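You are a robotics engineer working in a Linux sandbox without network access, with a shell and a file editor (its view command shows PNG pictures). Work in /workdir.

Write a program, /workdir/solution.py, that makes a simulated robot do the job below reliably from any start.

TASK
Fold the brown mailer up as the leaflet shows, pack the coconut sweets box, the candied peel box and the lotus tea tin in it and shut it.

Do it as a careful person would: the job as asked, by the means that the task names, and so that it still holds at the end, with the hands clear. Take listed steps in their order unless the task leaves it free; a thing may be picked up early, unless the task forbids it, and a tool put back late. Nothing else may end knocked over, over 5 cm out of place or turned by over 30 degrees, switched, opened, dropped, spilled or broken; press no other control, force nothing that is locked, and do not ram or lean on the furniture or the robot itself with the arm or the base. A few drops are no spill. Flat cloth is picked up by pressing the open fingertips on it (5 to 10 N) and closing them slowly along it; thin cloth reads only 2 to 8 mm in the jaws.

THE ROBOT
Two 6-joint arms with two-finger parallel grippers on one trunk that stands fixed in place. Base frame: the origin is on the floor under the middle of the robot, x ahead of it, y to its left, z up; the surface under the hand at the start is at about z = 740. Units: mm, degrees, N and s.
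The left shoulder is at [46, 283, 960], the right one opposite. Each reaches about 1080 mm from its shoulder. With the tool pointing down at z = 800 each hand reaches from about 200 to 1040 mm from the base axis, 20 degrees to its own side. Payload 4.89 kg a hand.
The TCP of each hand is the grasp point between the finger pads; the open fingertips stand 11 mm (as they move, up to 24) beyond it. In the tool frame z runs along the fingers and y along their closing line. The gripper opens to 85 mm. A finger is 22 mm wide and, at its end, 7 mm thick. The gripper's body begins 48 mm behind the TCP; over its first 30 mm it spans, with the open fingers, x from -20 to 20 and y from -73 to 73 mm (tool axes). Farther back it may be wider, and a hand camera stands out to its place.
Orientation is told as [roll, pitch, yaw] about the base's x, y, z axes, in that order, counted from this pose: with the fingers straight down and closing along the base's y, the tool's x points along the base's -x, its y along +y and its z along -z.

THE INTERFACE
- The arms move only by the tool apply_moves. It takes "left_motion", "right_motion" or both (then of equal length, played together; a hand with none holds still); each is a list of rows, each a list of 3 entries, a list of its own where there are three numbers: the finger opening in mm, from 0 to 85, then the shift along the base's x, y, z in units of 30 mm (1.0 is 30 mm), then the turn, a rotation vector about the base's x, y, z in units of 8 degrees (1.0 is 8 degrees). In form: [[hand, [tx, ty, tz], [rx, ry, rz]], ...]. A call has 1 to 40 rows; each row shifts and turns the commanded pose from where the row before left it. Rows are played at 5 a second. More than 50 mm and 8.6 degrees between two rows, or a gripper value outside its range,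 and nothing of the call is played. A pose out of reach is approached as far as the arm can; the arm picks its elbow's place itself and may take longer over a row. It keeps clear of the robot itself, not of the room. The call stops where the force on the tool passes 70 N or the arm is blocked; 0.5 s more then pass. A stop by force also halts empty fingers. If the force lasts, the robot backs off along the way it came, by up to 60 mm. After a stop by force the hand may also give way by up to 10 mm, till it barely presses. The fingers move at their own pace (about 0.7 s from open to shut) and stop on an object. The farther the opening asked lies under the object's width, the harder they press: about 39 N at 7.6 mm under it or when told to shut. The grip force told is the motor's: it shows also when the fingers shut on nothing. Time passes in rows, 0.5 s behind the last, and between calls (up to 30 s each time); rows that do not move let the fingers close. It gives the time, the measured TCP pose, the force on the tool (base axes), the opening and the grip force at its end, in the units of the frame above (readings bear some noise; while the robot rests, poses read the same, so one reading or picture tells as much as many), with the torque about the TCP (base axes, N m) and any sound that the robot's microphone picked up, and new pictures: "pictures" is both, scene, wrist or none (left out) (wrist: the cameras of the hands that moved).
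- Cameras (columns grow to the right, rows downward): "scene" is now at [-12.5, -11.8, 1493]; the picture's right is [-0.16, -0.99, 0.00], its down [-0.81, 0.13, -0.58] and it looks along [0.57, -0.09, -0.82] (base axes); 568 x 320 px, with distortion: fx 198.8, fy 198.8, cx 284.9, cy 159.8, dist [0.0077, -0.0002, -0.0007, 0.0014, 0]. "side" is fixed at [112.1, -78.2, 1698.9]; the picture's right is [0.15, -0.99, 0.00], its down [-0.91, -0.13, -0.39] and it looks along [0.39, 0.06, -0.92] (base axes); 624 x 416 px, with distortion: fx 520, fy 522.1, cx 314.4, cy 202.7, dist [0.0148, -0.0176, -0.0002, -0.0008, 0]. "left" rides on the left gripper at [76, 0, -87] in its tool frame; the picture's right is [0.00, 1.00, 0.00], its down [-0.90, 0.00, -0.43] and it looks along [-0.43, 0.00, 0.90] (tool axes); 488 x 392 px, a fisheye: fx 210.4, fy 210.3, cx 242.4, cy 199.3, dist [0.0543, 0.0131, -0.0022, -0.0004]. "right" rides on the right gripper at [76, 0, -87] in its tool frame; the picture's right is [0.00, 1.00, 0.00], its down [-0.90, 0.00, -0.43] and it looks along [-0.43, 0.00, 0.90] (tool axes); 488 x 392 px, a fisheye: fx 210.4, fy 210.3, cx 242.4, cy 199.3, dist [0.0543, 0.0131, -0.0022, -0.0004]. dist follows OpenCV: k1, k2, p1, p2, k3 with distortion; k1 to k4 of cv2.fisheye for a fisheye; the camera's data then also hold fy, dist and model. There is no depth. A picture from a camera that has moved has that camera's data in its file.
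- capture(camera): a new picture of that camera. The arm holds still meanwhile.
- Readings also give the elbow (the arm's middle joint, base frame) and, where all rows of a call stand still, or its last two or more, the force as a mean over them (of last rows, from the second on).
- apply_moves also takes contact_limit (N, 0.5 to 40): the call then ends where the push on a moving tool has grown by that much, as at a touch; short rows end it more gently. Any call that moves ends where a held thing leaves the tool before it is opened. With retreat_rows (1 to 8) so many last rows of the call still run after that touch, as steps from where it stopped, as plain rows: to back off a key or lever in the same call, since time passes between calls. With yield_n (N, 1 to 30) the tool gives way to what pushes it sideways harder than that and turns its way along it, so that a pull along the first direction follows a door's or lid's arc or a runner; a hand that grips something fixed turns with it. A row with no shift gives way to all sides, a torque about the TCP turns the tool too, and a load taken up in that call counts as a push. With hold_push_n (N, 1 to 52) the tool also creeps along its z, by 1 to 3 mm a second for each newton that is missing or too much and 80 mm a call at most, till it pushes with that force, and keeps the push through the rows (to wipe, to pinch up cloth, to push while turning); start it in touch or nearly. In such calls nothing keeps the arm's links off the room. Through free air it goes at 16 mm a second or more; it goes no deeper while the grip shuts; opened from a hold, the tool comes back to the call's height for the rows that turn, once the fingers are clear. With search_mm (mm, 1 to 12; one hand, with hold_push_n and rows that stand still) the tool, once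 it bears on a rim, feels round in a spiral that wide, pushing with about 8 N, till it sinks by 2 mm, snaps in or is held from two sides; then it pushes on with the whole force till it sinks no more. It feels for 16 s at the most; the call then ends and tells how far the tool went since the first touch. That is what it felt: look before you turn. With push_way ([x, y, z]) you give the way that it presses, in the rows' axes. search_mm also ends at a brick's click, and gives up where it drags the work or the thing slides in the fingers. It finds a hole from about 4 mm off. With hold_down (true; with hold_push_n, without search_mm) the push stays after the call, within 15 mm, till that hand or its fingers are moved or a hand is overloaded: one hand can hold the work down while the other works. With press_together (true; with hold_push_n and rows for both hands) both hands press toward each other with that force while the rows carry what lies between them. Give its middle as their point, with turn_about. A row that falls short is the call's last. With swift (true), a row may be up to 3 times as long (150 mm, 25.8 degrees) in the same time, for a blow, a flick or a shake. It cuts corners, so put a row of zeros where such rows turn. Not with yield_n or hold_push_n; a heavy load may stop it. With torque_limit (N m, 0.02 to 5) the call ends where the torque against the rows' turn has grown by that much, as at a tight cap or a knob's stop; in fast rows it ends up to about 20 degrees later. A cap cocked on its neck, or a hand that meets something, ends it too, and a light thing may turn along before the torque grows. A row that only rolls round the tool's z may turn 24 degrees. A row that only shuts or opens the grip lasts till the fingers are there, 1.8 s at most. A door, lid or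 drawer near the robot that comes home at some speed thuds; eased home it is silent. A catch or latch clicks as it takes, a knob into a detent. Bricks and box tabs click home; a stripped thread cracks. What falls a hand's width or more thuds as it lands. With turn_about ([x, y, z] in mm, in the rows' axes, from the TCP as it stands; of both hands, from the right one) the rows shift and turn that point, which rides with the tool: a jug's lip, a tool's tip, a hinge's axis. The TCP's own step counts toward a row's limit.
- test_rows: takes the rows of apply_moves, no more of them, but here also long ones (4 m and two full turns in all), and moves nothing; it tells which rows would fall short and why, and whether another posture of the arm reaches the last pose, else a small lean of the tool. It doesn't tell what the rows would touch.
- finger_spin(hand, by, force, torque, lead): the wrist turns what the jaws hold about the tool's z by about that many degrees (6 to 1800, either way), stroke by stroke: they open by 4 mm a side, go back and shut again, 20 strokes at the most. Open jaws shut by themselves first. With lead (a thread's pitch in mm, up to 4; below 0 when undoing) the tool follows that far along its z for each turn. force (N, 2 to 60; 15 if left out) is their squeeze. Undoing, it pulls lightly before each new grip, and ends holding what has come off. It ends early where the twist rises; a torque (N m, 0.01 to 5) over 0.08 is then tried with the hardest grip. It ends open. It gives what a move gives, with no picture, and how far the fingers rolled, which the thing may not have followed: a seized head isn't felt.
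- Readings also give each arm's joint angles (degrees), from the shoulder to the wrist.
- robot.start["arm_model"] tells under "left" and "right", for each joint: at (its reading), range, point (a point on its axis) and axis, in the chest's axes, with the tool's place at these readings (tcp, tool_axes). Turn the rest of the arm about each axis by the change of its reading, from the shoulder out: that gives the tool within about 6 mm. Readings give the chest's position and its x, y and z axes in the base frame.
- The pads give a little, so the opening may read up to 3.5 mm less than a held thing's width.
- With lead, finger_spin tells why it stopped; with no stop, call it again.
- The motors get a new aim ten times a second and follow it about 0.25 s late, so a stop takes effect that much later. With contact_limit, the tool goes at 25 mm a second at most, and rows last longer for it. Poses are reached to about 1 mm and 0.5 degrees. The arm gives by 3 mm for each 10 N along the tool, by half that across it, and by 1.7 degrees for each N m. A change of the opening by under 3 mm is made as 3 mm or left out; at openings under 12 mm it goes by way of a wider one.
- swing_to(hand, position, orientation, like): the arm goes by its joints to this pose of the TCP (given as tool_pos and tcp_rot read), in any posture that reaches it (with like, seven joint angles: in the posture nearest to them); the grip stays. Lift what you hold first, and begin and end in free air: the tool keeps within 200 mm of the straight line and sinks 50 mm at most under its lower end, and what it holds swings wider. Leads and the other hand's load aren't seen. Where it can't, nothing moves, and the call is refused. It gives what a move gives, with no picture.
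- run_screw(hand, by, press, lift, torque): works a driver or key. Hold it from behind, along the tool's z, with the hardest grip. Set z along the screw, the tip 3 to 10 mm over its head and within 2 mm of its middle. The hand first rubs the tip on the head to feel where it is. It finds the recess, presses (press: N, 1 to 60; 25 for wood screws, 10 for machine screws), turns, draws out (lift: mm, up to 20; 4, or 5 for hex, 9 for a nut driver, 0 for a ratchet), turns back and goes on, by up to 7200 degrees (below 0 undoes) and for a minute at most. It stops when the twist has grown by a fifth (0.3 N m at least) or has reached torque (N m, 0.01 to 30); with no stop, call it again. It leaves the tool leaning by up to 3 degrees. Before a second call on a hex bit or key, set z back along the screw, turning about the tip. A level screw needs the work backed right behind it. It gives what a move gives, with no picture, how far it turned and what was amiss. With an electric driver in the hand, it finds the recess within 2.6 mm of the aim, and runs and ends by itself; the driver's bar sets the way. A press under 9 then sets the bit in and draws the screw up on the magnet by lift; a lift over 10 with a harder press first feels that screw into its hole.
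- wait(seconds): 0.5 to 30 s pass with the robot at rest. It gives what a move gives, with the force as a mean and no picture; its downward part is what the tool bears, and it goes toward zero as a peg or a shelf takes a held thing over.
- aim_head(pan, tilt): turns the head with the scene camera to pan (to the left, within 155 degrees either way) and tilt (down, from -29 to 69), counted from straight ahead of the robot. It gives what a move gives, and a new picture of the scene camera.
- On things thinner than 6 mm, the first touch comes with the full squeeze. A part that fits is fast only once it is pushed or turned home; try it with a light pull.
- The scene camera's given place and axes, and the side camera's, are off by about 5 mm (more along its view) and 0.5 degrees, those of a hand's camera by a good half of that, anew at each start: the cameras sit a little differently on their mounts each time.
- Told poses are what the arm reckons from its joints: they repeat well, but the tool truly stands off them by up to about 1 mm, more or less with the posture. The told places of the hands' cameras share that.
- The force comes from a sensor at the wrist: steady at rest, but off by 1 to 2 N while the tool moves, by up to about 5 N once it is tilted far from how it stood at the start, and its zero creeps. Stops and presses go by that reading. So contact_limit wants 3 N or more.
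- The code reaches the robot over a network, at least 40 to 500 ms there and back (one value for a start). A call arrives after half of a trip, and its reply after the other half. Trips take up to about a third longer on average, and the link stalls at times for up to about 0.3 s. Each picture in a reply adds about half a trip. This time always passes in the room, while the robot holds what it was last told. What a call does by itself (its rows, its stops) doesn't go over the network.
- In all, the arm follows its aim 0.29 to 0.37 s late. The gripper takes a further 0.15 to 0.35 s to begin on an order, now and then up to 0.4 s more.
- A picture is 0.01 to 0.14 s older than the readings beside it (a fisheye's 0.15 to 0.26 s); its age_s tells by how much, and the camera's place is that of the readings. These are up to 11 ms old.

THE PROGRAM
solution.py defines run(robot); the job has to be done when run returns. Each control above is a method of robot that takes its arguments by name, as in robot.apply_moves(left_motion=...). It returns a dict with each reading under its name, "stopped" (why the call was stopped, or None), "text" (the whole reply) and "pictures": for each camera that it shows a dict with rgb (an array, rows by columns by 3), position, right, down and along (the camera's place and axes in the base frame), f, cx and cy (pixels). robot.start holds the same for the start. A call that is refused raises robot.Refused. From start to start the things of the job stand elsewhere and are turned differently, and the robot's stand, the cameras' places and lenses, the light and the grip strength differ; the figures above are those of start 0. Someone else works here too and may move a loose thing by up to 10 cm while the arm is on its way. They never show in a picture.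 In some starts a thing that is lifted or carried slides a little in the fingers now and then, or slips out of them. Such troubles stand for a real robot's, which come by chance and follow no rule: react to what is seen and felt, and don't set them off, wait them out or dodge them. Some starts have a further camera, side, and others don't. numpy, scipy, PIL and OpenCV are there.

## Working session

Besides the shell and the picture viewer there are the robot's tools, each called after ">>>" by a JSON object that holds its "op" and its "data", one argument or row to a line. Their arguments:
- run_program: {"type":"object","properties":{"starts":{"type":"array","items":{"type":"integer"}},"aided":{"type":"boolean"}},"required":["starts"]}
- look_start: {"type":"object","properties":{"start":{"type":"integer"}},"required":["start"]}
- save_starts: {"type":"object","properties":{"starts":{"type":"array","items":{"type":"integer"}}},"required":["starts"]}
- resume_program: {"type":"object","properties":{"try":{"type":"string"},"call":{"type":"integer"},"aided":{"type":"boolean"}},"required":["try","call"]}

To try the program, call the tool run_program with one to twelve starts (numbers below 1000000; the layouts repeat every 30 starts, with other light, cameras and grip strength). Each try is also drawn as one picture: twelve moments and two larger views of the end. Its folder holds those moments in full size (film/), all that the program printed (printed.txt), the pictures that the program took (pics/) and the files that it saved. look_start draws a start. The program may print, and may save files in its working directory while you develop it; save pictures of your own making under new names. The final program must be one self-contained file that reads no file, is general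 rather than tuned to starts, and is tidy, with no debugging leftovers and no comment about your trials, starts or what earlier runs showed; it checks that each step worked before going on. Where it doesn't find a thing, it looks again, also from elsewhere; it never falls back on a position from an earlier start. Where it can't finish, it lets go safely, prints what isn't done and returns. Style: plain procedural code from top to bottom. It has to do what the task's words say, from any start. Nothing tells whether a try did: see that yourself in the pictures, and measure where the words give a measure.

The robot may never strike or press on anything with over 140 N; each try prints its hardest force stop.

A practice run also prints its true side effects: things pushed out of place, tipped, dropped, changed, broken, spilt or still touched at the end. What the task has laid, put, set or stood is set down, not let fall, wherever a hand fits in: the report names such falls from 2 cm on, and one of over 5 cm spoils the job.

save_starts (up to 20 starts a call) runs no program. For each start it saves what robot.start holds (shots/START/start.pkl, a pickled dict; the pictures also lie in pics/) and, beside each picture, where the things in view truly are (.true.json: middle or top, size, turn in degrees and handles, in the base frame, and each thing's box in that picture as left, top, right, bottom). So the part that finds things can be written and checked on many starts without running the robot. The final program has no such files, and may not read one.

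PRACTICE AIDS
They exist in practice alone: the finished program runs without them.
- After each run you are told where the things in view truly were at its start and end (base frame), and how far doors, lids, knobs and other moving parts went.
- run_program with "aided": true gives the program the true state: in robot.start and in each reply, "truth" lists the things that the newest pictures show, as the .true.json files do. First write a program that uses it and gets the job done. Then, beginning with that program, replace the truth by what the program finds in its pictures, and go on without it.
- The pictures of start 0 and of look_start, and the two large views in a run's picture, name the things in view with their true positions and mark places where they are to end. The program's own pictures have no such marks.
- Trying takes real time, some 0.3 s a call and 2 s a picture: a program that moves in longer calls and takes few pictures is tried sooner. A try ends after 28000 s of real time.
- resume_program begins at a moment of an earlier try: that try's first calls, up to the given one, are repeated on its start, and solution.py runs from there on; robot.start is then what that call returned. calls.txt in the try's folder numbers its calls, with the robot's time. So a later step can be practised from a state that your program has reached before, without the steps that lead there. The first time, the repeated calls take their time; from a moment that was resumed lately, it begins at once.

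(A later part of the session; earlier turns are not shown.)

>>> {"op": "run_program", "data": {
  "starts": [120,121,122,123,124,125,126,127,128,129]
}}

```text
start 120: the program ran to its end; ended at 818 s after 431 calls; force stops 0; side effects: none; picture: runs/069_start120/film.png
truly, at the start (base frame, mm): brown mailer middle [441.0, -40.0, 741.0], turned -87.0 degrees; coconut sweets box middle [439.0, 266.0, 751.0], turned -151.0 degrees; brown mailer inside top [445.0, -40.0, 743.0], turned -87.0 degrees; candied peel box middle [508.0, -287.0, 750.0], turned 49.0 degrees; lotus tea tin middle [658.0, -246.0, 752.0], turned 50.0 degrees; filter housing middle [601.0, -378.0, 807.0], turned -90.0 degrees; filter housing middle [496.0, -378.0, 807.0], turned -90.0 degrees; filter housing middle [391.0, -378.0, 807.0], turned -90.0 degrees; yellow end piece middle [571.0, -458.0, 747.0], turned -90.0 degrees; brown mailer left lid wing middle [585.0, 68.0, 741.0], turned to 0.0 degrees (shut 90.0, open 0.0); leaflet middle [785.0, 14.0, 873.0], turned -90.0 degrees; yellow end piece middle [481.0, -458.0, 747.0], turned -90.0 degrees; brown mailer left back ear middle [509.0, 74.0, 741.0], turned to 0.0 degrees (shut 90.0, open 0.0); brown mailer left inner wall middle [432.0, 138.0, 741.0], turned to -0.0 degrees (shut 90.0, open 0.0); brown mailer lid middle [590.0, -33.0, 741.0], turned to -0.0 degrees (shut 90.0, open 0.0); brown mailer tuck flap middle [660.0, -29.0, 741.0], turned to -0.0 degrees (shut 90.0, open 0.0)
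truly, at the end (base frame, mm): brown mailer middle [512.0, 13.0, 741.0], turned -85.0 degrees; coconut sweets box middle [513.0, 66.0, 754.0], turned -176.0 degrees; brown mailer inside top [516.0, 14.0, 743.0], turned -85.0 degrees; candied peel box middle [521.0, 10.0, 753.0], turned -176.0 degrees; lotus tea tin middle [532.0, -37.0, 755.0], turned 51.0 degrees; brown mailer left wall top middle [504.0, 103.0, 794.0], turned to 91.2 degrees (shut 90.0, open 0.0); brown mailer right wall top middle [520.0, -77.0, 794.0], turned to 91.3 degrees (shut 90.0, open 0.0); brown mailer left lid wing middle [506.0, 94.0, 773.0], turned to 93.8 degrees (shut 90.0, open 0.0); brown mailer left outer wall middle [504.0, 106.0, 768.0], turned to 89.5 degrees (shut 90.0, open 0.0); brown mailer right lid wing middle [520.0, -67.0, 773.0], turned to 95.3 degrees (shut 90.0, open 0.0); brown mailer right outer wall middle [520.0, -80.0, 768.0], turned to 89.5 degrees (shut 90.0, open 0.0); brown mailer left inner wall middle [504.0, 99.0, 769.0], turned to 88.1 degrees (shut 90.0, open 0.0); brown mailer right inner wall middle [520.0, -73.0, 769.0], turned to 88.0 degrees (shut 90.0, open 0.0); brown mailer left back ear middle [531.0, 105.0, 766.0], turned to 89.4 degrees (shut 90.0, open 0.0); brown mailer right back ear middle [547.0, -74.0, 766.0], turned to 89.4 degrees (shut 90.0, open 0.0); brown mailer left front ear middle [476.0, 100.0, 767.0], turned to 89.4 degrees (shut 90.0, open 0.0)
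truly, parts that move: brown mailer left lid wing turns from 90 (shut) to 0 (open) degrees: 0 at the start, -1.3 to 159.1 on the way, 93.8 at the end; brown mailer left back ear turns from 90 (shut) to 0 (open) degrees: 0 at the start, -28.9 to 142.3 on the way, 89.4 at the end; brown mailer left inner wall turns from 90 (shut) to 0 (open) degrees: -0 at the start, -0 to 103.7 on the way, 88.1 at the end; brown mailer lid turns from 90 (shut) to 0 (open) degrees: -0 at the start, -15.7 to 91.4 on the way, 91.4 at the end; brown mailer tuck flap turns from 90 (shut) to 0 (open) degrees: -0 at the start, -0 to 119 on the way, 88.1 at the end; brown mailer right lid wing turns from 90 (shut) to 0 (open) degrees: 0 at the start, 0 to 161.5 on the way, 95.3 at the end; brown mailer right back ear turns from 90 (shut) to 0 (open) degrees: 0 at the start, -28.9 to 142.5 on the way, 89.4 at the end; brown mailer back wall turns from 90 (shut) to 0 (open) degrees: -0 at the start, -0 to 148.6 on the way, 91.4 at the end
While trying to pack the coconut sweets box: the fingers came down on the coconut sweets box.
The mailer is folded, packed and shut.

start 121: the program ran to its end; ended at 922 s after 421 calls; force stops 0; side effects: none; picture: runs/069_start121/film.png
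truly, at the start (base frame, mm): brown mailer middle [538.0, 118.0, 741.0], turned -112.0 degrees; coconut sweets box middle [522.0, 372.0, 751.0], turned -133.0 degrees; brown mailer inside top [541.0, 117.0, 743.0], turned -112.0 degrees; candied peel box middle [516.0, -164.0, 750.0], turned 178.0 degrees; lotus tea tin middle [569.0, -91.0, 752.0], turned -150.0 degrees; filter housing middle [491.0, -278.0, 807.0], turned -90.0 degrees; filter housing middle [596.0, -278.0, 807.0], turned -90.0 degrees; filter housing middle [701.0, -278.0, 807.0], turned -90.0 degrees; drip plate middle [493.0, 501.0, 747.0], turned -90.0 degrees; coffee glass middle [493.0, 591.0, 773.0], turned -90.0 degrees; brown mailer right inner wall middle [472.0, -48.0, 741.0], turned to 0.0 degrees (shut 90.0, open 0.0); brown mailer left inner wall middle [603.0, 285.0, 741.0], turned to -0.0 degrees (shut 90.0, open 0.0); bamboo tray middle [663.0, 566.0, 750.0], turned -90.0 degrees; brown mailer right wall top middle [483.0, -21.0, 741.0], turned to -0.0 degrees (shut 90.0, open 0.0); brown mailer right back ear middle [566.0, -12.0, 741.0], turned to 0.0 degrees (shut 90.0, open 0.0); brown mailer left wall top middle [592.0, 258.0, 741.0], turned to -0.0 degrees (shut 90.0, open 0.0)
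truly, at the end (base frame, mm): brown mailer middle [530.0, 107.0, 741.0], turned -87.0 degrees; coconut sweets box middle [532.0, 159.0, 754.0], turned 178.0 degrees; brown mailer inside top [534.0, 107.0, 743.0], turned -87.0 degrees; candied peel box middle [533.0, 102.0, 753.0], turned -177.0 degrees; lotus tea tin middle [551.0, 56.0, 755.0], turned -149.0 degrees; brown mailer left wall top middle [525.0, 197.0, 795.0], turned to 88.3 degrees (shut 90.0, open 0.0); brown mailer right wall top middle [535.0, 17.0, 795.0], turned to 89.6 degrees (shut 90.0, open 0.0); brown mailer right lid wing middle [535.0, 26.0, 773.0], turned to 92.7 degrees (shut 90.0, open 0.0); brown mailer left lid wing middle [526.0, 187.0, 773.0], turned to 95.4 degrees (shut 90.0, open 0.0); brown mailer left outer wall middle [525.0, 200.0, 768.0], turned to 89.5 degrees (shut 90.0, open 0.0); brown mailer right outer wall middle [535.0, 14.0, 768.0], turned to 89.5 degrees (shut 90.0, open 0.0); brown mailer left inner wall middle [525.0, 193.0, 769.0], turned to 90.9 degrees (shut 90.0, open 0.0); brown mailer right inner wall middle [534.0, 21.0, 769.0], turned to 89.7 degrees (shut 90.0, open 0.0); brown mailer left back ear middle [552.0, 198.0, 766.0], turned to 89.4 degrees (shut 90.0, open 0.0); brown mailer right back ear middle [562.0, 19.0, 766.0], turned to 89.4 degrees (shut 90.0, open 0.0); brown mailer right front ear middle [506.0, 15.0, 767.0], turned to 89.4 degrees (shut 90.0, open 0.0)
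truly, parts that move: brown mailer right inner wall turns from 90 (shut) to 0 (open) degrees: 0 at the start, 0 to 109.6 on the way, 89.7 at the end; brown mailer left inner wall turns from 90 (shut) to 0 (open) degrees: -0 at the start, -0 to 101.9 on the way, 90.9 at the end; brown mailer right wall top turns from 90 (shut) to 0 (open) degrees: -0 at the start, -0 to 99.2 on the way, 89.6 at the end; brown mailer right back ear turns from 90 (shut) to 0 (open) degrees: 0 at the start, -28.1 to 139.2 on the way, 89.4 at the end; brown mailer left wall top turns from 90 (shut) to 0 (open) degrees: -0 at the start, -0.7 to 97.4 on the way, 88.3 at the end; brown mailer left back ear turns from 90 (shut) to 0 (open) degrees: 0 at the start, -28.1 to 138.9 on the way, 89.4 at the end; brown mailer back wall turns from 90 (shut) to 0 (open) degrees: -0 at the start, -0 to 148.3 on the way, 91.3 at the end; brown mailer left lid wing turns from 90 (shut) to 0 (open) degrees: 0 at the start, -6.6 to 161.5 on the way, 95.4 at the end
The mailer is folded, packed and shut.

start 122: the program ran to its end; ended at 816 s after 405 calls; force stops 0; side effects: none; picture: runs/069_start122/film.png
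truly, at the start (base frame, mm): brown mailer middle [437.0, -68.0, 741.0], turned -75.0 degrees; coconut sweets box middle [489.0, 207.0, 751.0], turned 172.0 degrees; brown mailer inside top [440.0, -67.0, 743.0], turned -75.0 degrees; candied peel box middle [515.0, -347.0, 750.0], turned -107.0 degrees; lotus tea tin middle [630.0, -291.0, 752.0], turned -49.0 degrees; filter housing middle [601.0, -428.0, 807.0], turned -90.0 degrees; filter housing middle [496.0, -428.0, 807.0], turned -90.0 degrees; brown mailer left lid wing middle [556.0, 67.0, 741.0], turned to 0.0 degrees (shut 90.0, open 0.0); brown mailer left back ear middle [480.0, 58.0, 741.0], turned to 0.0 degrees (shut 90.0, open 0.0); filter housing middle [391.0, -428.0, 807.0], turned -90.0 degrees; brown mailer lid middle [581.0, -30.0, 741.0], turned to -0.0 degrees (shut 90.0, open 0.0); brown mailer tuck flap middle [649.0, -12.0, 741.0], turned to -0.0 degrees (shut 90.0, open 0.0); brown mailer back wall middle [510.0, -49.0, 741.0], turned to -0.0 degrees (shut 90.0, open 0.0); yellow end piece middle [571.0, -508.0, 747.0], turned -90.0 degrees; brown mailer left outer wall middle [406.0, 48.0, 741.0], turned to -0.0 degrees (shut 90.0, open 0.0); brown mailer left wall top middle [398.0, 77.0, 741.0], turned to -0.0 degrees (shut 90.0, open 0.0)
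truly, at the end (base frame, mm): brown mailer middle [511.0, -44.0, 741.0], turned -86.0 degrees; coconut sweets box middle [512.0, 7.0, 754.0], turned 179.0 degrees; brown mailer inside top [515.0, -44.0, 743.0], turned -86.0 degrees; candied peel box middle [515.0, -49.0, 753.0], turned 4.0 degrees; lotus tea tin middle [534.0, -96.0, 755.0], turned -41.0 degrees; brown mailer left wall top middle [505.0, 46.0, 794.0], turned to 94.2 degrees (shut 90.0, open 0.0); brown mailer right wall top middle [517.0, -134.0, 794.0], turned to 93.2 degrees (shut 90.0, open 0.0); brown mailer left lid wing middle [506.0, 37.0, 773.0], turned to 93.7 degrees (shut 90.0, open 0.0); brown mailer left outer wall middle [505.0, 50.0, 768.0], turned to 89.5 degrees (shut 90.0, open 0.0); brown mailer right lid wing middle [517.0, -124.0, 773.0], turned to 95.0 degrees (shut 90.0, open 0.0); brown mailer right outer wall middle [517.0, -137.0, 768.0], turned to 89.5 degrees (shut 90.0, open 0.0); brown mailer left inner wall middle [505.0, 42.0, 768.0], turned to 85.0 degrees (shut 90.0, open 0.0); brown mailer right inner wall middle [517.0, -130.0, 768.0], turned to 86.0 degrees (shut 90.0, open 0.0); brown mailer left back ear middle [532.0, 48.0, 766.0], turned to 89.4 degrees (shut 90.0, open 0.0); brown mailer right back ear middle [544.0, -132.0, 766.0], turned to 89.4 degrees (shut 90.0, open 0.0); brown mailer left front ear middle [477.0, 44.0, 767.0], turned to 89.4 degrees (shut 90.0, open 0.0)
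truly, parts that move: brown mailer left lid wing turns from 90 (shut) to 0 (open) degrees: 0 at the start, 0 to 158.8 on the way, 93.7 at the end; brown mailer left back ear turns from 90 (shut) to 0 (open) degrees: 0 at the start, -35.3 to 145.4 on the way, 89.4 at the end; brown mailer lid turns from 90 (shut) to 0 (open) degrees: -0 at the start, -17.7 to 91.4 on the way, 91.4 at the end; brown mailer tuck flap turns from 90 (shut) to 0 (open) degrees: -0 at the start, -0.3 to 118.1 on the way, 88.1 at the end; brown mailer back wall turns from 90 (shut) to 0 (open) degrees: -0 at the start, -0 to 150.3 on the way, 91.4 at the end; brown mailer left outer wall turns from 90 (shut) to 0 (open) degrees: -0 at the start, -0 to 90.4 on the way, 89.5 at the end; brown mailer left wall top turns from 90 (shut) to 0 (open) degrees: -0 at the start, -0.5 to 99 on the way, 94.2 at the end; brown mailer right lid wing turns from 90 (shut) to 0 (open) degrees: 0 at the start, 0 to 160.9 on the way, 95 at the end
While trying to clear the work place: the coconut sweets box does not sit right in the jaws.
The mailer is folded, packed and shut.

start 123: the program ran to its end; ended at 742 s after 397 calls; force stops 0; side effects: none; picture: runs/069_start123/film.png
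truly, at the start (base frame, mm): brown mailer middle [436.0, -34.0, 741.0], turned -87.0 degrees; coconut sweets box middle [430.0, 232.0, 751.0], turned 162.0 degrees; brown mailer inside top [440.0, -34.0, 743.0], turned -87.0 degrees; candied peel box middle [538.0, -273.0, 750.0], turned 38.0 degrees; lotus tea tin middle [631.0, -343.0, 752.0], turned -36.0 degrees; filter housing middle [496.0, -428.0, 807.0], turned -90.0 degrees; filter housing middle [391.0, -428.0, 807.0], turned -90.0 degrees; filter housing middle [601.0, -428.0, 807.0], turned -90.0 degrees; yellow end piece middle [481.0, -508.0, 747.0], turned -90.0 degrees; brown mailer left back ear middle [505.0, 80.0, 741.0], turned to 0.0 degrees (shut 90.0, open 0.0); brown mailer left lid wing middle [581.0, 74.0, 741.0], turned to 0.0 degrees (shut 90.0, open 0.0); brown mailer left inner wall middle [428.0, 145.0, 741.0], turned to -0.0 degrees (shut 90.0, open 0.0); brown mailer right inner wall middle [444.0, -213.0, 741.0], turned to 0.0 degrees (shut 90.0, open 0.0); yellow end piece middle [391.0, -508.0, 747.0], turned -90.0 degrees; brown mailer left wall top middle [429.0, 116.0, 741.0], turned to -0.0 degrees (shut 90.0, open 0.0); yellow end piece middle [571.0, -508.0, 747.0], turned -90.0 degrees
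truly, at the end (base frame, mm): brown mailer middle [513.0, -43.0, 741.0], turned -84.0 degrees; coconut sweets box middle [516.0, 8.0, 754.0], turned 176.0 degrees; brown mailer inside top [517.0, -43.0, 743.0], turned -84.0 degrees; candied peel box middle [515.0, -48.0, 753.0], turned 6.0 degrees; lotus tea tin middle [535.0, -95.0, 755.0], turned 15.0 degrees; brown mailer left wall top middle [504.0, 46.0, 794.0], turned to 91.2 degrees (shut 90.0, open 0.0); brown mailer right wall top middle [521.0, -133.0, 794.0], turned to 91.7 degrees (shut 90.0, open 0.0); brown mailer left lid wing middle [506.0, 37.0, 773.0], turned to 93.7 degrees (shut 90.0, open 0.0); brown mailer left outer wall middle [504.0, 50.0, 768.0], turned to 89.5 degrees (shut 90.0, open 0.0); brown mailer right lid wing middle [521.0, -124.0, 773.0], turned to 93.8 degrees (shut 90.0, open 0.0); brown mailer right outer wall middle [522.0, -137.0, 768.0], turned to 89.5 degrees (shut 90.0, open 0.0); brown mailer left inner wall middle [504.0, 43.0, 769.0], turned to 88.0 degrees (shut 90.0, open 0.0); brown mailer right inner wall middle [521.0, -129.0, 769.0], turned to 87.6 degrees (shut 90.0, open 0.0); brown mailer left back ear middle [531.0, 49.0, 766.0], turned to 89.4 degrees (shut 90.0, open 0.0); brown mailer left front ear middle [476.0, 44.0, 767.0], turned to 89.4 degrees (shut 90.0, open 0.0); brown mailer right back ear middle [549.0, -130.0, 766.0], turned to 89.4 degrees (shut 90.0, open 0.0)
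truly, parts that move: brown mailer left back ear turns from 90 (shut) to 0 (open) degrees: 0 at the start, -29.9 to 140.6 on the way, 89.4 at the end; brown mailer left lid wing turns from 90 (shut) to 0 (open) degrees: 0 at the start, -0.9 to 159.5 on the way, 93.7 at the end; brown mailer left inner wall turns from 90 (shut) to 0 (open) degrees: -0 at the start, -0 to 103.1 on the way, 88 at the end; brown mailer right inner wall turns from 90 (shut) to 0 (open) degrees: 0 at the start, 0 to 99.9 on the way, 87.6 at the end; brown mailer left wall top turns from 90 (shut) to 0 (open) degrees: -0 at the start, -0.6 to 96.8 on the way, 91.2 at the end; brown mailer right lid wing turns from 90 (shut) to 0 (open) degrees: 0 at the start, 0 to 159.1 on the way, 93.8 at the end; brown mailer right back ear turns from 90 (shut) to 0 (open) degrees: 0 at the start, -29.9 to 140.7 on the way, 89.4 at the end; brown mailer tuck flap turns from 90 (shut) to 0 (open) degrees: -0 at the start, -0 to 117.6 on the way, 88 at the end
The mailer is folded, packed and shut.

start 124: the program ran to its end; ended at 756 s after 429 calls; force stops 0; side effects: none; picture: runs/069_start124/film.png
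truly, at the start (base frame, mm): brown mailer middle [426.0, -11.0, 741.0], turned -93.0 degrees; coconut sweets box middle [383.0, 274.0, 751.0], turned 78.0 degrees; brown mailer inside top [430.0, -11.0, 743.0], turned -93.0 degrees; candied peel box middle [526.0, -206.0, 750.0], turned -59.0 degrees; lotus tea tin middle [625.0, -181.0, 752.0], turned -54.0 degrees; filter housing middle [601.0, -328.0, 807.0], turned -90.0 degrees; filter housing middle [496.0, -328.0, 807.0], turned -90.0 degrees; brown mailer left back ear middle [506.0, 96.0, 741.0], turned to 0.0 degrees (shut 90.0, open 0.0); brown mailer left inner wall middle [435.0, 168.0, 741.0], turned to -0.0 degrees (shut 90.0, open 0.0); brown mailer left wall top middle [434.0, 139.0, 741.0], turned to -0.0 degrees (shut 90.0, open 0.0); brown mailer left lid wing middle [581.0, 82.0, 741.0], turned to 0.0 degrees (shut 90.0, open 0.0); brown mailer left outer wall middle [432.0, 109.0, 741.0], turned to -0.0 degrees (shut 90.0, open 0.0); filter housing middle [391.0, -328.0, 807.0], turned -90.0 degrees; yellow end piece middle [571.0, -408.0, 747.0], turned -90.0 degrees; brown mailer left front ear middle [358.0, 104.0, 741.0], turned to -0.0 degrees (shut 90.0, open 0.0); brown mailer back wall middle [501.0, -15.0, 741.0], turned to -0.0 degrees (shut 90.0, open 0.0)
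truly, at the end (base frame, mm): brown mailer middle [512.0, 59.0, 741.0], turned -85.0 degrees; coconut sweets box middle [512.0, 112.0, 754.0], turned -4.0 degrees; brown mailer inside top [516.0, 60.0, 743.0], turned -85.0 degrees; candied peel box middle [517.0, 54.0, 753.0], turned 5.0 degrees; lotus tea tin middle [533.0, 7.0, 755.0], turned -51.0 degrees; brown mailer left wall top middle [504.0, 149.0, 794.0], turned to 90.8 degrees (shut 90.0, open 0.0); brown mailer right wall top middle [519.0, -31.0, 794.0], turned to 93.2 degrees (shut 90.0, open 0.0); brown mailer left lid wing middle [506.0, 141.0, 773.0], turned to 91.2 degrees (shut 90.0, open 0.0); brown mailer left outer wall middle [504.0, 153.0, 768.0], turned to 89.5 degrees (shut 90.0, open 0.0); brown mailer right lid wing middle [519.0, -20.0, 773.0], turned to 95.6 degrees (shut 90.0, open 0.0); brown mailer left inner wall middle [505.0, 145.0, 769.0], turned to 88.4 degrees (shut 90.0, open 0.0); brown mailer right outer wall middle [519.0, -34.0, 768.0], turned to 89.5 degrees (shut 90.0, open 0.0); brown mailer right inner wall middle [519.0, -27.0, 768.0], turned to 86.0 degrees (shut 90.0, open 0.0); brown mailer left back ear middle [532.0, 151.0, 766.0], turned to 89.4 degrees (shut 90.0, open 0.0); brown mailer left front ear middle [476.0, 147.0, 767.0], turned to 89.4 degrees (shut 90.0, open 0.0); brown mailer right back ear middle [546.0, -28.0, 766.0], turned to 89.4 degrees (shut 90.0, open 0.0)
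truly, parts that move: brown mailer left back ear turns from 90 (shut) to 0 (open) degrees: 0 at the start, -32.6 to 141.6 on the way, 89.4 at the end; brown mailer left inner wall turns from 90 (shut) to 0 (open) degrees: -0 at the start, -0 to 110.5 on the way, 88.4 at the end; brown mailer left wall top turns from 90 (shut) to 0 (open) degrees: -0 at the start, -0.6 to 98.4 on the way, 90.8 at the end; brown mailer left lid wing turns from 90 (shut) to 0 (open) degrees: 0 at the start, -4.9 to 154.9 on the way, 91.2 at the end; brown mailer left outer wall turns from 90 (shut) to 0 (open) degrees: -0 at the start, -2.6 to 90.5 on the way, 89.5 at the end; brown mailer left front ear turns from 90 (shut) to 0 (open) degrees: -0 at the start, -10.8 to 146 on the way, 89.4 at the end; brown mailer back wall turns from 90 (shut) to 0 (open) degrees: -0 at the start, -0 to 149.6 on the way, 91.4 at the end; brown mailer right lid wing turns from 90 (shut) to 0 (open) degrees: 0 at the start, 0 to 162.1 on the way, 95.6 at the end
While trying to pack the coconut sweets box: the coconut sweets box does not sit right in the jaws.
The mailer is folded, packed and shut.

start 125: the program ran to its end; ended at 925 s after 416 calls; force stops 0; side effects: none; picture: runs/069_start125/film.png
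truly, at the start (base frame, mm): brown mailer middle [478.0, -116.0, 741.0], turned -96.0 degrees; coconut sweets box middle [617.0, 170.0, 751.0], turned 107.0 degrees; brown mailer inside top [482.0, -116.0, 743.0], turned -96.0 degrees; candied peel box middle [678.0, -331.0, 750.0], turned 175.0 degrees; lotus tea tin middle [728.0, -256.0, 752.0], turned 8.0 degrees; filter housing middle [491.0, -428.0, 807.0], turned -90.0 degrees; filter housing middle [596.0, -428.0, 807.0], turned -90.0 degrees; brown mailer left inner wall middle [497.0, 62.0, 741.0], turned to 0.0 degrees (shut 90.0, open 0.0); brown mailer left wall top middle [494.0, 33.0, 741.0], turned to -0.0 degrees (shut 90.0, open 0.0); brown mailer right inner wall middle [460.0, -294.0, 741.0], turned to 0.0 degrees (shut 90.0, open 0.0); filter housing middle [701.0, -428.0, 807.0], turned -90.0 degrees; brown mailer left outer wall middle [491.0, 4.0, 741.0], turned to -0.0 degrees (shut 90.0, open 0.0); brown mailer right wall top middle [463.0, -265.0, 741.0], turned to 0.0 degrees (shut 90.0, open 0.0); brown mailer left back ear middle [564.0, -13.0, 741.0], turned to 0.0 degrees (shut 90.0, open 0.0); brown mailer right outer wall middle [466.0, -235.0, 741.0], turned to -0.0 degrees (shut 90.0, open 0.0); brown mailer right back ear middle [540.0, -234.0, 741.0], turned to 0.0 degrees (shut 90.0, open 0.0)
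truly, at the end (base frame, mm): brown mailer middle [528.0, -42.0, 741.0], turned -86.0 degrees; coconut sweets box middle [530.0, 11.0, 754.0], turned -180.0 degrees; brown mailer inside top [532.0, -41.0, 743.0], turned -86.0 degrees; candied peel box middle [534.0, -46.0, 753.0], turned -176.0 degrees; lotus tea tin middle [557.0, -91.0, 755.0], turned -65.0 degrees; brown mailer left wall top middle [521.0, 48.0, 794.0], turned to 90.5 degrees (shut 90.0, open 0.0); brown mailer right wall top middle [535.0, -132.0, 795.0], turned to 89.9 degrees (shut 90.0, open 0.0); brown mailer left lid wing middle [523.0, 39.0, 773.0], turned to 93.4 degrees (shut 90.0, open 0.0); brown mailer left outer wall middle [521.0, 52.0, 768.0], turned to 89.5 degrees (shut 90.0, open 0.0); brown mailer right lid wing middle [535.0, -121.0, 773.0], turned to 96.0 degrees (shut 90.0, open 0.0); brown mailer right outer wall middle [535.0, -135.0, 768.0], turned to 89.5 degrees (shut 90.0, open 0.0); brown mailer left inner wall middle [521.0, 45.0, 769.0], turned to 88.7 degrees (shut 90.0, open 0.0); brown mailer right inner wall middle [535.0, -128.0, 769.0], turned to 89.3 degrees (shut 90.0, open 0.0); brown mailer left back ear middle [548.0, 50.0, 766.0], turned to 89.4 degrees (shut 90.0, open 0.0); brown mailer left front ear middle [493.0, 46.0, 767.0], turned to 89.4 degrees (shut 90.0, open 0.0); brown mailer right back ear middle [562.0, -129.0, 766.0], turned to 89.4 degrees (shut 90.0, open 0.0)
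truly, parts that move: brown mailer left inner wall turns from 90 (shut) to 0 (open) degrees: 0 at the start, 0 to 109.8 on the way, 88.7 at the end; brown mailer left wall top turns from 90 (shut) to 0 (open) degrees: -0 at the start, -0.6 to 98 on the way, 90.5 at the end; brown mailer right inner wall turns from 90 (shut) to 0 (open) degrees: 0 at the start, 0 to 109.9 on the way, 89.3 at the end; brown mailer left outer wall turns from 90 (shut) to 0 (open) degrees: -0 at the start, -1.9 to 90.4 on the way, 89.5 at the end; brown mailer right wall top turns from 90 (shut) to 0 (open) degrees: 0 at the start, 0 to 99.5 on the way, 89.9 at the end; brown mailer left back ear turns from 90 (shut) to 0 (open) degrees: 0 at the start, -34.4 to 140.5 on the way, 89.4 at the end; brown mailer right outer wall turns from 90 (shut) to 0 (open) degrees: -0 at the start, -2.3 to 90.5 on the way, 89.5 at the end; brown mailer right back ear turns from 90 (shut) to 0 (open) degrees: 0 at the start, -34.4 to 144.9 on the way, 89.4 at the end
While trying to clear the work place: the lotus tea tin does not sit right in the jaws.
The mailer is folded, packed and shut.

start 126: the program ran to its end; ended at 781 s after 414 calls; force stops 0; side effects: none; picture: runs/069_start126/film.png
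truly, at the start (base frame, mm): brown mailer middle [481.0, 16.0, 741.0], turned -79.0 degrees; coconut sweets box middle [619.0, 238.0, 751.0], turned 33.0 degrees; brown mailer inside top [485.0, 17.0, 743.0], turned -79.0 degrees; candied peel box middle [593.0, -220.0, 750.0], turned -162.0 degrees; lotus tea tin middle [674.0, -157.0, 752.0], turned -1.0 degrees; filter housing middle [651.0, -378.0, 807.0], turned -90.0 degrees; filter housing middle [546.0, -378.0, 807.0], turned -90.0 degrees; brown mailer left lid wing middle [608.0, 144.0, 741.0], turned to 0.0 degrees (shut 90.0, open 0.0); brown mailer left back ear middle [531.0, 139.0, 741.0], turned to 0.0 degrees (shut 90.0, open 0.0); yellow end piece middle [621.0, -458.0, 747.0], turned -90.0 degrees; brown mailer left wall top middle [451.0, 163.0, 741.0], turned to -0.0 degrees (shut 90.0, open 0.0); brown mailer left outer wall middle [457.0, 133.0, 741.0], turned to -0.0 degrees (shut 90.0, open 0.0); brown mailer left inner wall middle [445.0, 191.0, 741.0], turned to -0.0 degrees (shut 90.0, open 0.0); brown mailer lid middle [627.0, 45.0, 741.0], turned to -0.0 degrees (shut 90.0, open 0.0); filter housing middle [441.0, -378.0, 807.0], turned -90.0 degrees; brown mailer back wall middle [555.0, 31.0, 741.0], turned to -0.0 degrees (shut 90.0, open 0.0)
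truly, at the end (base frame, mm): brown mailer middle [511.0, 11.0, 741.0], turned -86.0 degrees; coconut sweets box middle [511.0, 63.0, 754.0], turned -1.0 degrees; brown mailer inside top [515.0, 11.0, 743.0], turned -86.0 degrees; candied peel box middle [516.0, 6.0, 753.0], turned -177.0 degrees; lotus tea tin middle [532.0, -40.0, 755.0], turned -2.0 degrees; brown mailer left wall top middle [505.0, 101.0, 795.0], turned to 89.3 degrees (shut 90.0, open 0.0); brown mailer right wall top middle [516.0, -79.0, 794.0], turned to 91.5 degrees (shut 90.0, open 0.0); brown mailer left lid wing middle [506.0, 91.0, 773.0], turned to 94.4 degrees (shut 90.0, open 0.0); brown mailer left outer wall middle [504.0, 104.0, 768.0], turned to 89.5 degrees (shut 90.0, open 0.0); brown mailer right lid wing middle [517.0, -69.0, 773.0], turned to 94.2 degrees (shut 90.0, open 0.0); brown mailer right outer wall middle [517.0, -82.0, 768.0], turned to 89.5 degrees (shut 90.0, open 0.0); brown mailer left inner wall middle [505.0, 97.0, 769.0], turned to 89.9 degrees (shut 90.0, open 0.0); brown mailer right inner wall middle [516.0, -75.0, 769.0], turned to 87.8 degrees (shut 90.0, open 0.0); brown mailer left back ear middle [532.0, 103.0, 766.0], turned to 89.4 degrees (shut 90.0, open 0.0); brown mailer right back ear middle [544.0, -77.0, 766.0], turned to 89.4 degrees (shut 90.0, open 0.0); brown mailer left front ear middle [477.0, 99.0, 767.0], turned to 89.4 degrees (shut 90.0, open 0.0)
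truly, parts that move: brown mailer left lid wing turns from 90 (shut) to 0 (open) degrees: 0 at the start, -0.7 to 160.1 on the way, 94.4 at the end; brown mailer left back ear turns from 90 (shut) to 0 (open) degrees: 0 at the start, -39.5 to 139.8 on the way, 89.4 at the end; brown mailer left wall top turns from 90 (shut) to 0 (open) degrees: -0 at the start, -0.5 to 98.2 on the way, 89.3 at the end; brown mailer left outer wall turns from 90 (shut) to 0 (open) degrees: -0 at the start, -1.7 to 90.4 on the way, 89.5 at the end; brown mailer left inner wall turns from 90 (shut) to 0 (open) degrees: -0 at the start, -0 to 110.1 on the way, 89.9 at the end; brown mailer lid turns from 90 (shut) to 0 (open) degrees: -0 at the start, -17.6 to 91.5 on the way, 91.5 at the end; brown mailer back wall turns from 90 (shut) to 0 (open) degrees: -0 at the start, -0 to 151.4 on the way, 91.3 at the end; brown mailer right back ear turns from 90 (shut) to 0 (open) degrees: 0 at the start, -39.5 to 139.6 on the way, 89.4 at the end
The mailer is folded, packed and shut.

start 127: the program ran to its end; ended at 969 s after 440 calls; force stops 0; side effects: none; picture: runs/069_start127/film.png
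truly, at the start (base frame, mm): brown mailer middle [406.0, -116.0, 741.0], turned -76.0 degrees; coconut sweets box middle [465.0, 143.0, 751.0], turned -169.0 degrees; brown mailer inside top [409.0, -115.0, 743.0], turned -76.0 degrees; candied peel box middle [565.0, -261.0, 750.0], turned 59.0 degrees; lotus tea tin middle [645.0, -255.0, 752.0], turned 54.0 degrees; filter housing middle [496.0, -428.0, 807.0], turned -90.0 degrees; filter housing middle [601.0, -428.0, 807.0], turned -90.0 degrees; filter housing middle [391.0, -428.0, 807.0], turned -90.0 degrees; brown mailer right inner wall middle [448.0, -290.0, 741.0], turned to 0.0 degrees (shut 90.0, open 0.0); brown mailer right wall top middle [441.0, -262.0, 741.0], turned to -0.0 degrees (shut 90.0, open 0.0); brown mailer right back ear middle [504.0, -206.0, 741.0], turned to 0.0 degrees (shut 90.0, open 0.0); brown mailer right outer wall middle [434.0, -233.0, 741.0], turned to -0.0 degrees (shut 90.0, open 0.0); brown mailer left lid wing middle [527.0, 18.0, 741.0], turned to 0.0 degrees (shut 90.0, open 0.0); brown mailer right lid wing middle [575.0, -179.0, 741.0], turned to 0.0 degrees (shut 90.0, open 0.0); yellow end piece middle [571.0, -508.0, 747.0], turned -90.0 degrees; yellow end piece middle [481.0, -508.0, 747.0], turned -90.0 degrees
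truly, at the end (base frame, mm): brown mailer middle [512.0, -42.0, 741.0], turned -86.0 degrees; coconut sweets box middle [513.0, 12.0, 754.0], turned -178.0 degrees; brown mailer inside top [516.0, -41.0, 743.0], turned -86.0 degrees; candied peel box middle [516.0, -47.0, 753.0], turned 4.0 degrees; lotus tea tin middle [534.0, -95.0, 755.0], turned 57.0 degrees; brown mailer left wall top middle [506.0, 48.0, 794.0], turned to 92.6 degrees (shut 90.0, open 0.0); brown mailer right wall top middle [518.0, -132.0, 794.0], turned to 91.4 degrees (shut 90.0, open 0.0); brown mailer left lid wing middle [507.0, 39.0, 773.0], turned to 94.7 degrees (shut 90.0, open 0.0); brown mailer left outer wall middle [505.0, 52.0, 768.0], turned to 89.5 degrees (shut 90.0, open 0.0); brown mailer left inner wall middle [506.0, 45.0, 769.0], turned to 86.7 degrees (shut 90.0, open 0.0); brown mailer right lid wing middle [519.0, -122.0, 773.0], turned to 94.0 degrees (shut 90.0, open 0.0); brown mailer right outer wall middle [519.0, -135.0, 768.0], turned to 89.5 degrees (shut 90.0, open 0.0); brown mailer left back ear middle [533.0, 50.0, 766.0], turned to 89.4 degrees (shut 90.0, open 0.0); brown mailer right inner wall middle [518.0, -128.0, 769.0], turned to 87.9 degrees (shut 90.0, open 0.0); brown mailer left front ear middle [478.0, 46.0, 767.0], turned to 89.4 degrees (shut 90.0, open 0.0); brown mailer right back ear middle [546.0, -129.0, 766.0], turned to 89.4 degrees (shut 90.0, open 0.0)
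truly, parts that move: brown mailer right inner wall turns from 90 (shut) to 0 (open) degrees: 0 at the start, 0 to 109.2 on the way, 87.9 at the end; brown mailer right wall top turns from 90 (shut) to 0 (open) degrees: -0 at the start, -0 to 98.9 on the way, 91.4 at the end; brown mailer right back ear turns from 90 (shut) to 0 (open) degrees: 0 at the start, -39.8 to 141.3 on the way, 89.4 at the end; brown mailer right outer wall turns from 90 (shut) to 0 (open) degrees: -0 at the start, -1.9 to 90.5 on the way, 89.5 at the end; brown mailer left lid wing turns from 90 (shut) to 0 (open) degrees: 0 at the start, -1.3 to 160.3 on the way, 94.7 at the end; brown mailer right lid wing turns from 90 (shut) to 0 (open) degrees: 0 at the start, 0 to 159.1 on the way, 94 at the end; brown mailer tuck flap turns from 90 (shut) to 0 (open) degrees: -0 at the start, -0 to 118.9 on the way, 88 at the end; brown mailer lid turns from 90 (shut) to 0 (open) degrees: -0 at the start, -17.7 to 91.5 on the way, 91.5 at the end
The mailer is folded, packed and shut.

start 128: the program ran to its end; ended at 742 s after 414 calls; force stops 0; side effects: none; picture: runs/069_start128/film.png
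truly, at the start (base frame, mm): brown mailer middle [398.0, 55.0, 741.0], turned -86.0 degrees; coconut sweets box middle [497.0, 293.0, 751.0], turned -47.0 degrees; brown mailer inside top [402.0, 56.0, 743.0], turned -86.0 degrees; candied peel box middle [569.0, -187.0, 750.0], turned -164.0 degrees; lotus tea tin middle [480.0, -216.0, 752.0], turned -94.0 degrees; filter housing middle [601.0, -328.0, 807.0], turned -90.0 degrees; filter housing middle [496.0, -328.0, 807.0], turned -90.0 degrees; brown mailer right lid wing middle [555.0, -34.0, 741.0], turned to 0.0 degrees (shut 90.0, open 0.0); yellow end piece middle [571.0, -408.0, 747.0], turned -90.0 degrees; brown mailer left lid wing middle [540.0, 167.0, 741.0], turned to 0.0 degrees (shut 90.0, open 0.0); brown mailer right back ear middle [480.0, -50.0, 741.0], turned to 0.0 degrees (shut 90.0, open 0.0); filter housing middle [391.0, -328.0, 807.0], turned -90.0 degrees; leaflet middle [800.0, 83.0, 873.0], turned -91.0 degrees; brown mailer left back ear middle [464.0, 172.0, 741.0], turned to 0.0 degrees (shut 90.0, open 0.0); brown mailer right inner wall middle [411.0, -123.0, 741.0], turned to 0.0 degrees (shut 90.0, open 0.0); yellow end piece middle [481.0, -408.0, 747.0], turned -90.0 degrees
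truly, at the end (base frame, mm): brown mailer middle [510.0, 60.0, 741.0], turned -85.0 degrees; coconut sweets box middle [511.0, 112.0, 754.0], turned 3.0 degrees; brown mailer inside top [514.0, 60.0, 743.0], turned -85.0 degrees; candied peel box middle [515.0, 55.0, 753.0], turned -176.0 degrees; lotus tea tin middle [534.0, 7.0, 755.0], turned -104.0 degrees; brown mailer left wall top middle [503.0, 150.0, 795.0], turned to 89.3 degrees (shut 90.0, open 0.0); brown mailer right wall top middle [518.0, -30.0, 795.0], turned to 89.7 degrees (shut 90.0, open 0.0); brown mailer left lid wing middle [504.0, 140.0, 773.0], turned to 94.4 degrees (shut 90.0, open 0.0); brown mailer right lid wing middle [518.0, -21.0, 773.0], turned to 93.5 degrees (shut 90.0, open 0.0); brown mailer left outer wall middle [502.0, 153.0, 768.0], turned to 89.5 degrees (shut 90.0, open 0.0); brown mailer right outer wall middle [518.0, -33.0, 768.0], turned to 89.5 degrees (shut 90.0, open 0.0); brown mailer left inner wall middle [503.0, 146.0, 769.0], turned to 90.0 degrees (shut 90.0, open 0.0); brown mailer right inner wall middle [518.0, -26.0, 769.0], turned to 89.6 degrees (shut 90.0, open 0.0); brown mailer left back ear middle [530.0, 152.0, 766.0], turned to 89.4 degrees (shut 90.0, open 0.0); brown mailer right back ear middle [545.0, -28.0, 766.0], turned to 89.4 degrees (shut 90.0, open 0.0); brown mailer left front ear middle [475.0, 147.0, 767.0], turned to 89.4 degrees (shut 90.0, open 0.0)
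truly, parts that move: brown mailer right lid wing turns from 90 (shut) to 0 (open) degrees: 0 at the start, 0 to 159.8 on the way, 93.5 at the end; brown mailer left lid wing turns from 90 (shut) to 0 (open) degrees: 0 at the start, 0 to 160.2 on the way, 94.4 at the end; brown mailer right back ear turns from 90 (shut) to 0 (open) degrees: 0 at the start, -33.9 to 140.4 on the way, 89.4 at the end; brown mailer left back ear turns from 90 (shut) to 0 (open) degrees: 0 at the start, -33.9 to 142.1 on the way, 89.4 at the end; brown mailer right inner wall turns from 90 (shut) to 0 (open) degrees: 0 at the start, 0 to 109.5 on the way, 89.6 at the end; brown mailer tuck flap turns from 90 (shut) to 0 (open) degrees: -0 at the start, -0.4 to 116.8 on the way, 88 at the end; brown mailer lid turns from 90 (shut) to 0 (open) degrees: -0 at the start, -16.8 to 91.5 on the way, 91.5 at the end; brown mailer back wall turns from 90 (shut) to 0 (open) degrees: -0 at the start, -0 to 149.9 on the way, 91.3 at the end
While trying to pack the lotus tea tin: it has slid in the fingers.
The mailer is folded, packed and shut.

start 129: the program ran to its end; ended at 769 s after 459 calls; force stops 0; side effects: none; picture: runs/069_start129/film.png
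truly, at the start (base frame, mm): brown mailer middle [417.0, 35.0, 741.0], turned -92.0 degrees; coconut sweets box middle [558.0, 243.0, 751.0], turned 128.0 degrees; brown mailer inside top [421.0, 35.0, 743.0], turned -92.0 degrees; candied peel box middle [613.0, -134.0, 750.0], turned -166.0 degrees; lotus tea tin middle [476.0, -255.0, 752.0], turned -165.0 degrees; filter housing middle [601.0, -378.0, 807.0], turned -90.0 degrees; filter housing middle [496.0, -378.0, 807.0], turned -90.0 degrees; leaflet middle [796.0, 571.0, 873.0], turned -90.0 degrees; yellow end piece middle [571.0, -458.0, 747.0], turned -90.0 degrees; bamboo tray middle [563.0, 466.0, 750.0], turned -90.0 degrees; yellow end piece middle [481.0, -458.0, 747.0], turned -90.0 degrees; filter housing middle [391.0, -378.0, 807.0], turned -90.0 degrees; brown mailer right lid wing middle [563.0, -72.0, 741.0], turned to 0.0 degrees (shut 90.0, open 0.0); brown mailer left lid wing middle [571.0, 130.0, 741.0], turned to 0.0 degrees (shut 90.0, open 0.0); leaflet middle [798.0, 10.0, 873.0], turned -90.0 degrees; yellow end piece middle [391.0, -458.0, 747.0], turned -90.0 degrees
truly, at the end (base frame, mm): brown mailer middle [512.0, 6.0, 741.0], turned -85.0 degrees; coconut sweets box middle [510.0, 58.0, 754.0], turned -178.0 degrees; brown mailer inside top [516.0, 6.0, 743.0], turned -85.0 degrees; candied peel box middle [514.0, 2.0, 753.0], turned -176.0 degrees; lotus tea tin middle [536.0, -46.0, 755.0], turned -163.0 degrees; brown mailer left wall top middle [504.0, 96.0, 794.0], turned to 93.8 degrees (shut 90.0, open 0.0); brown mailer right wall top middle [519.0, -84.0, 795.0], turned to 90.4 degrees (shut 90.0, open 0.0); brown mailer left lid wing middle [505.0,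 87.0, 773.0], turned to 93.0 degrees (shut 90.0, open 0.0); brown mailer left outer wall middle [504.0, 99.0, 768.0], turned to 89.5 degrees (shut 90.0, open 0.0); brown mailer left inner wall middle [504.0, 92.0, 768.0], turned to 85.4 degrees (shut 90.0, open 0.0); brown mailer right lid wing middle [519.0, -74.0, 773.0], turned to 94.5 degrees (shut 90.0, open 0.0); brown mailer right outer wall middle [520.0, -87.0, 768.0], turned to 89.5 degrees (shut 90.0, open 0.0); brown mailer right inner wall middle [519.0, -80.0, 769.0], turned to 88.8 degrees (shut 90.0, open 0.0); brown mailer left back ear middle [531.0, 98.0, 766.0], turned to 89.4 degrees (shut 90.0, open 0.0); brown mailer left front ear middle [476.0, 93.0, 767.0], turned to 89.4 degrees (shut 90.0, open 0.0); brown mailer right back ear middle [547.0, -82.0, 766.0], turned to 89.4 degrees (shut 90.0, open 0.0)
truly, parts that move: brown mailer right lid wing turns from 90 (shut) to 0 (open) degrees: 0 at the start, 0 to 160.4 on the way, 94.5 at the end; brown mailer left lid wing turns from 90 (shut) to 0 (open) degrees: 0 at the start, -1.3 to 158 on the way, 93 at the end; brown mailer tuck flap turns from 90 (shut) to 0 (open) degrees: -0 at the start, -0.4 to 116.4 on the way, 88.1 at the end; brown mailer lid turns from 90 (shut) to 0 (open) degrees: -0 at the start, -17.7 to 91.5 on the way, 91.4 at the end; brown mailer left back ear turns from 90 (shut) to 0 (open) degrees: 0 at the start, -33.5 to 140.3 on the way, 89.4 at the end; brown mailer right back ear turns from 90 (shut) to 0 (open) degrees: 0 at the start, -33.5 to 143.8 on the way, 89.4 at the end; brown mailer back wall turns from 90 (shut) to 0 (open) degrees: -0 at the start, -0 to 149.8 on the way, 91.3 at the end; brown mailer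 left outer wall turns from 90 (shut) to 0 (open) degrees: -0 at the start, -1.8 to 90.5 on the way, 89.5 at the end
While trying to pack the coconut sweets box: the coconut sweets box does not sit right in the jaws.
The mailer is folded, packed and shut.
```

```bash
cd /workdir && cp solution.py dev/solution_069.py && cp -r src dev/src_069 && ls runs/069_start128 runs/069_start128/film
```

```text
runs/069_start128:
calls.txt
film
film.png
pics
printed.txt
solution.py

runs/069_start128/film:
00_0s.png
01_25s.png
02_59s.png
03_82s.png
04_135s.png
05_171s.png
06_237s.png
07_299s.png
08_416s.png
09_512s.png
10_676s.png
11_742s.png
```

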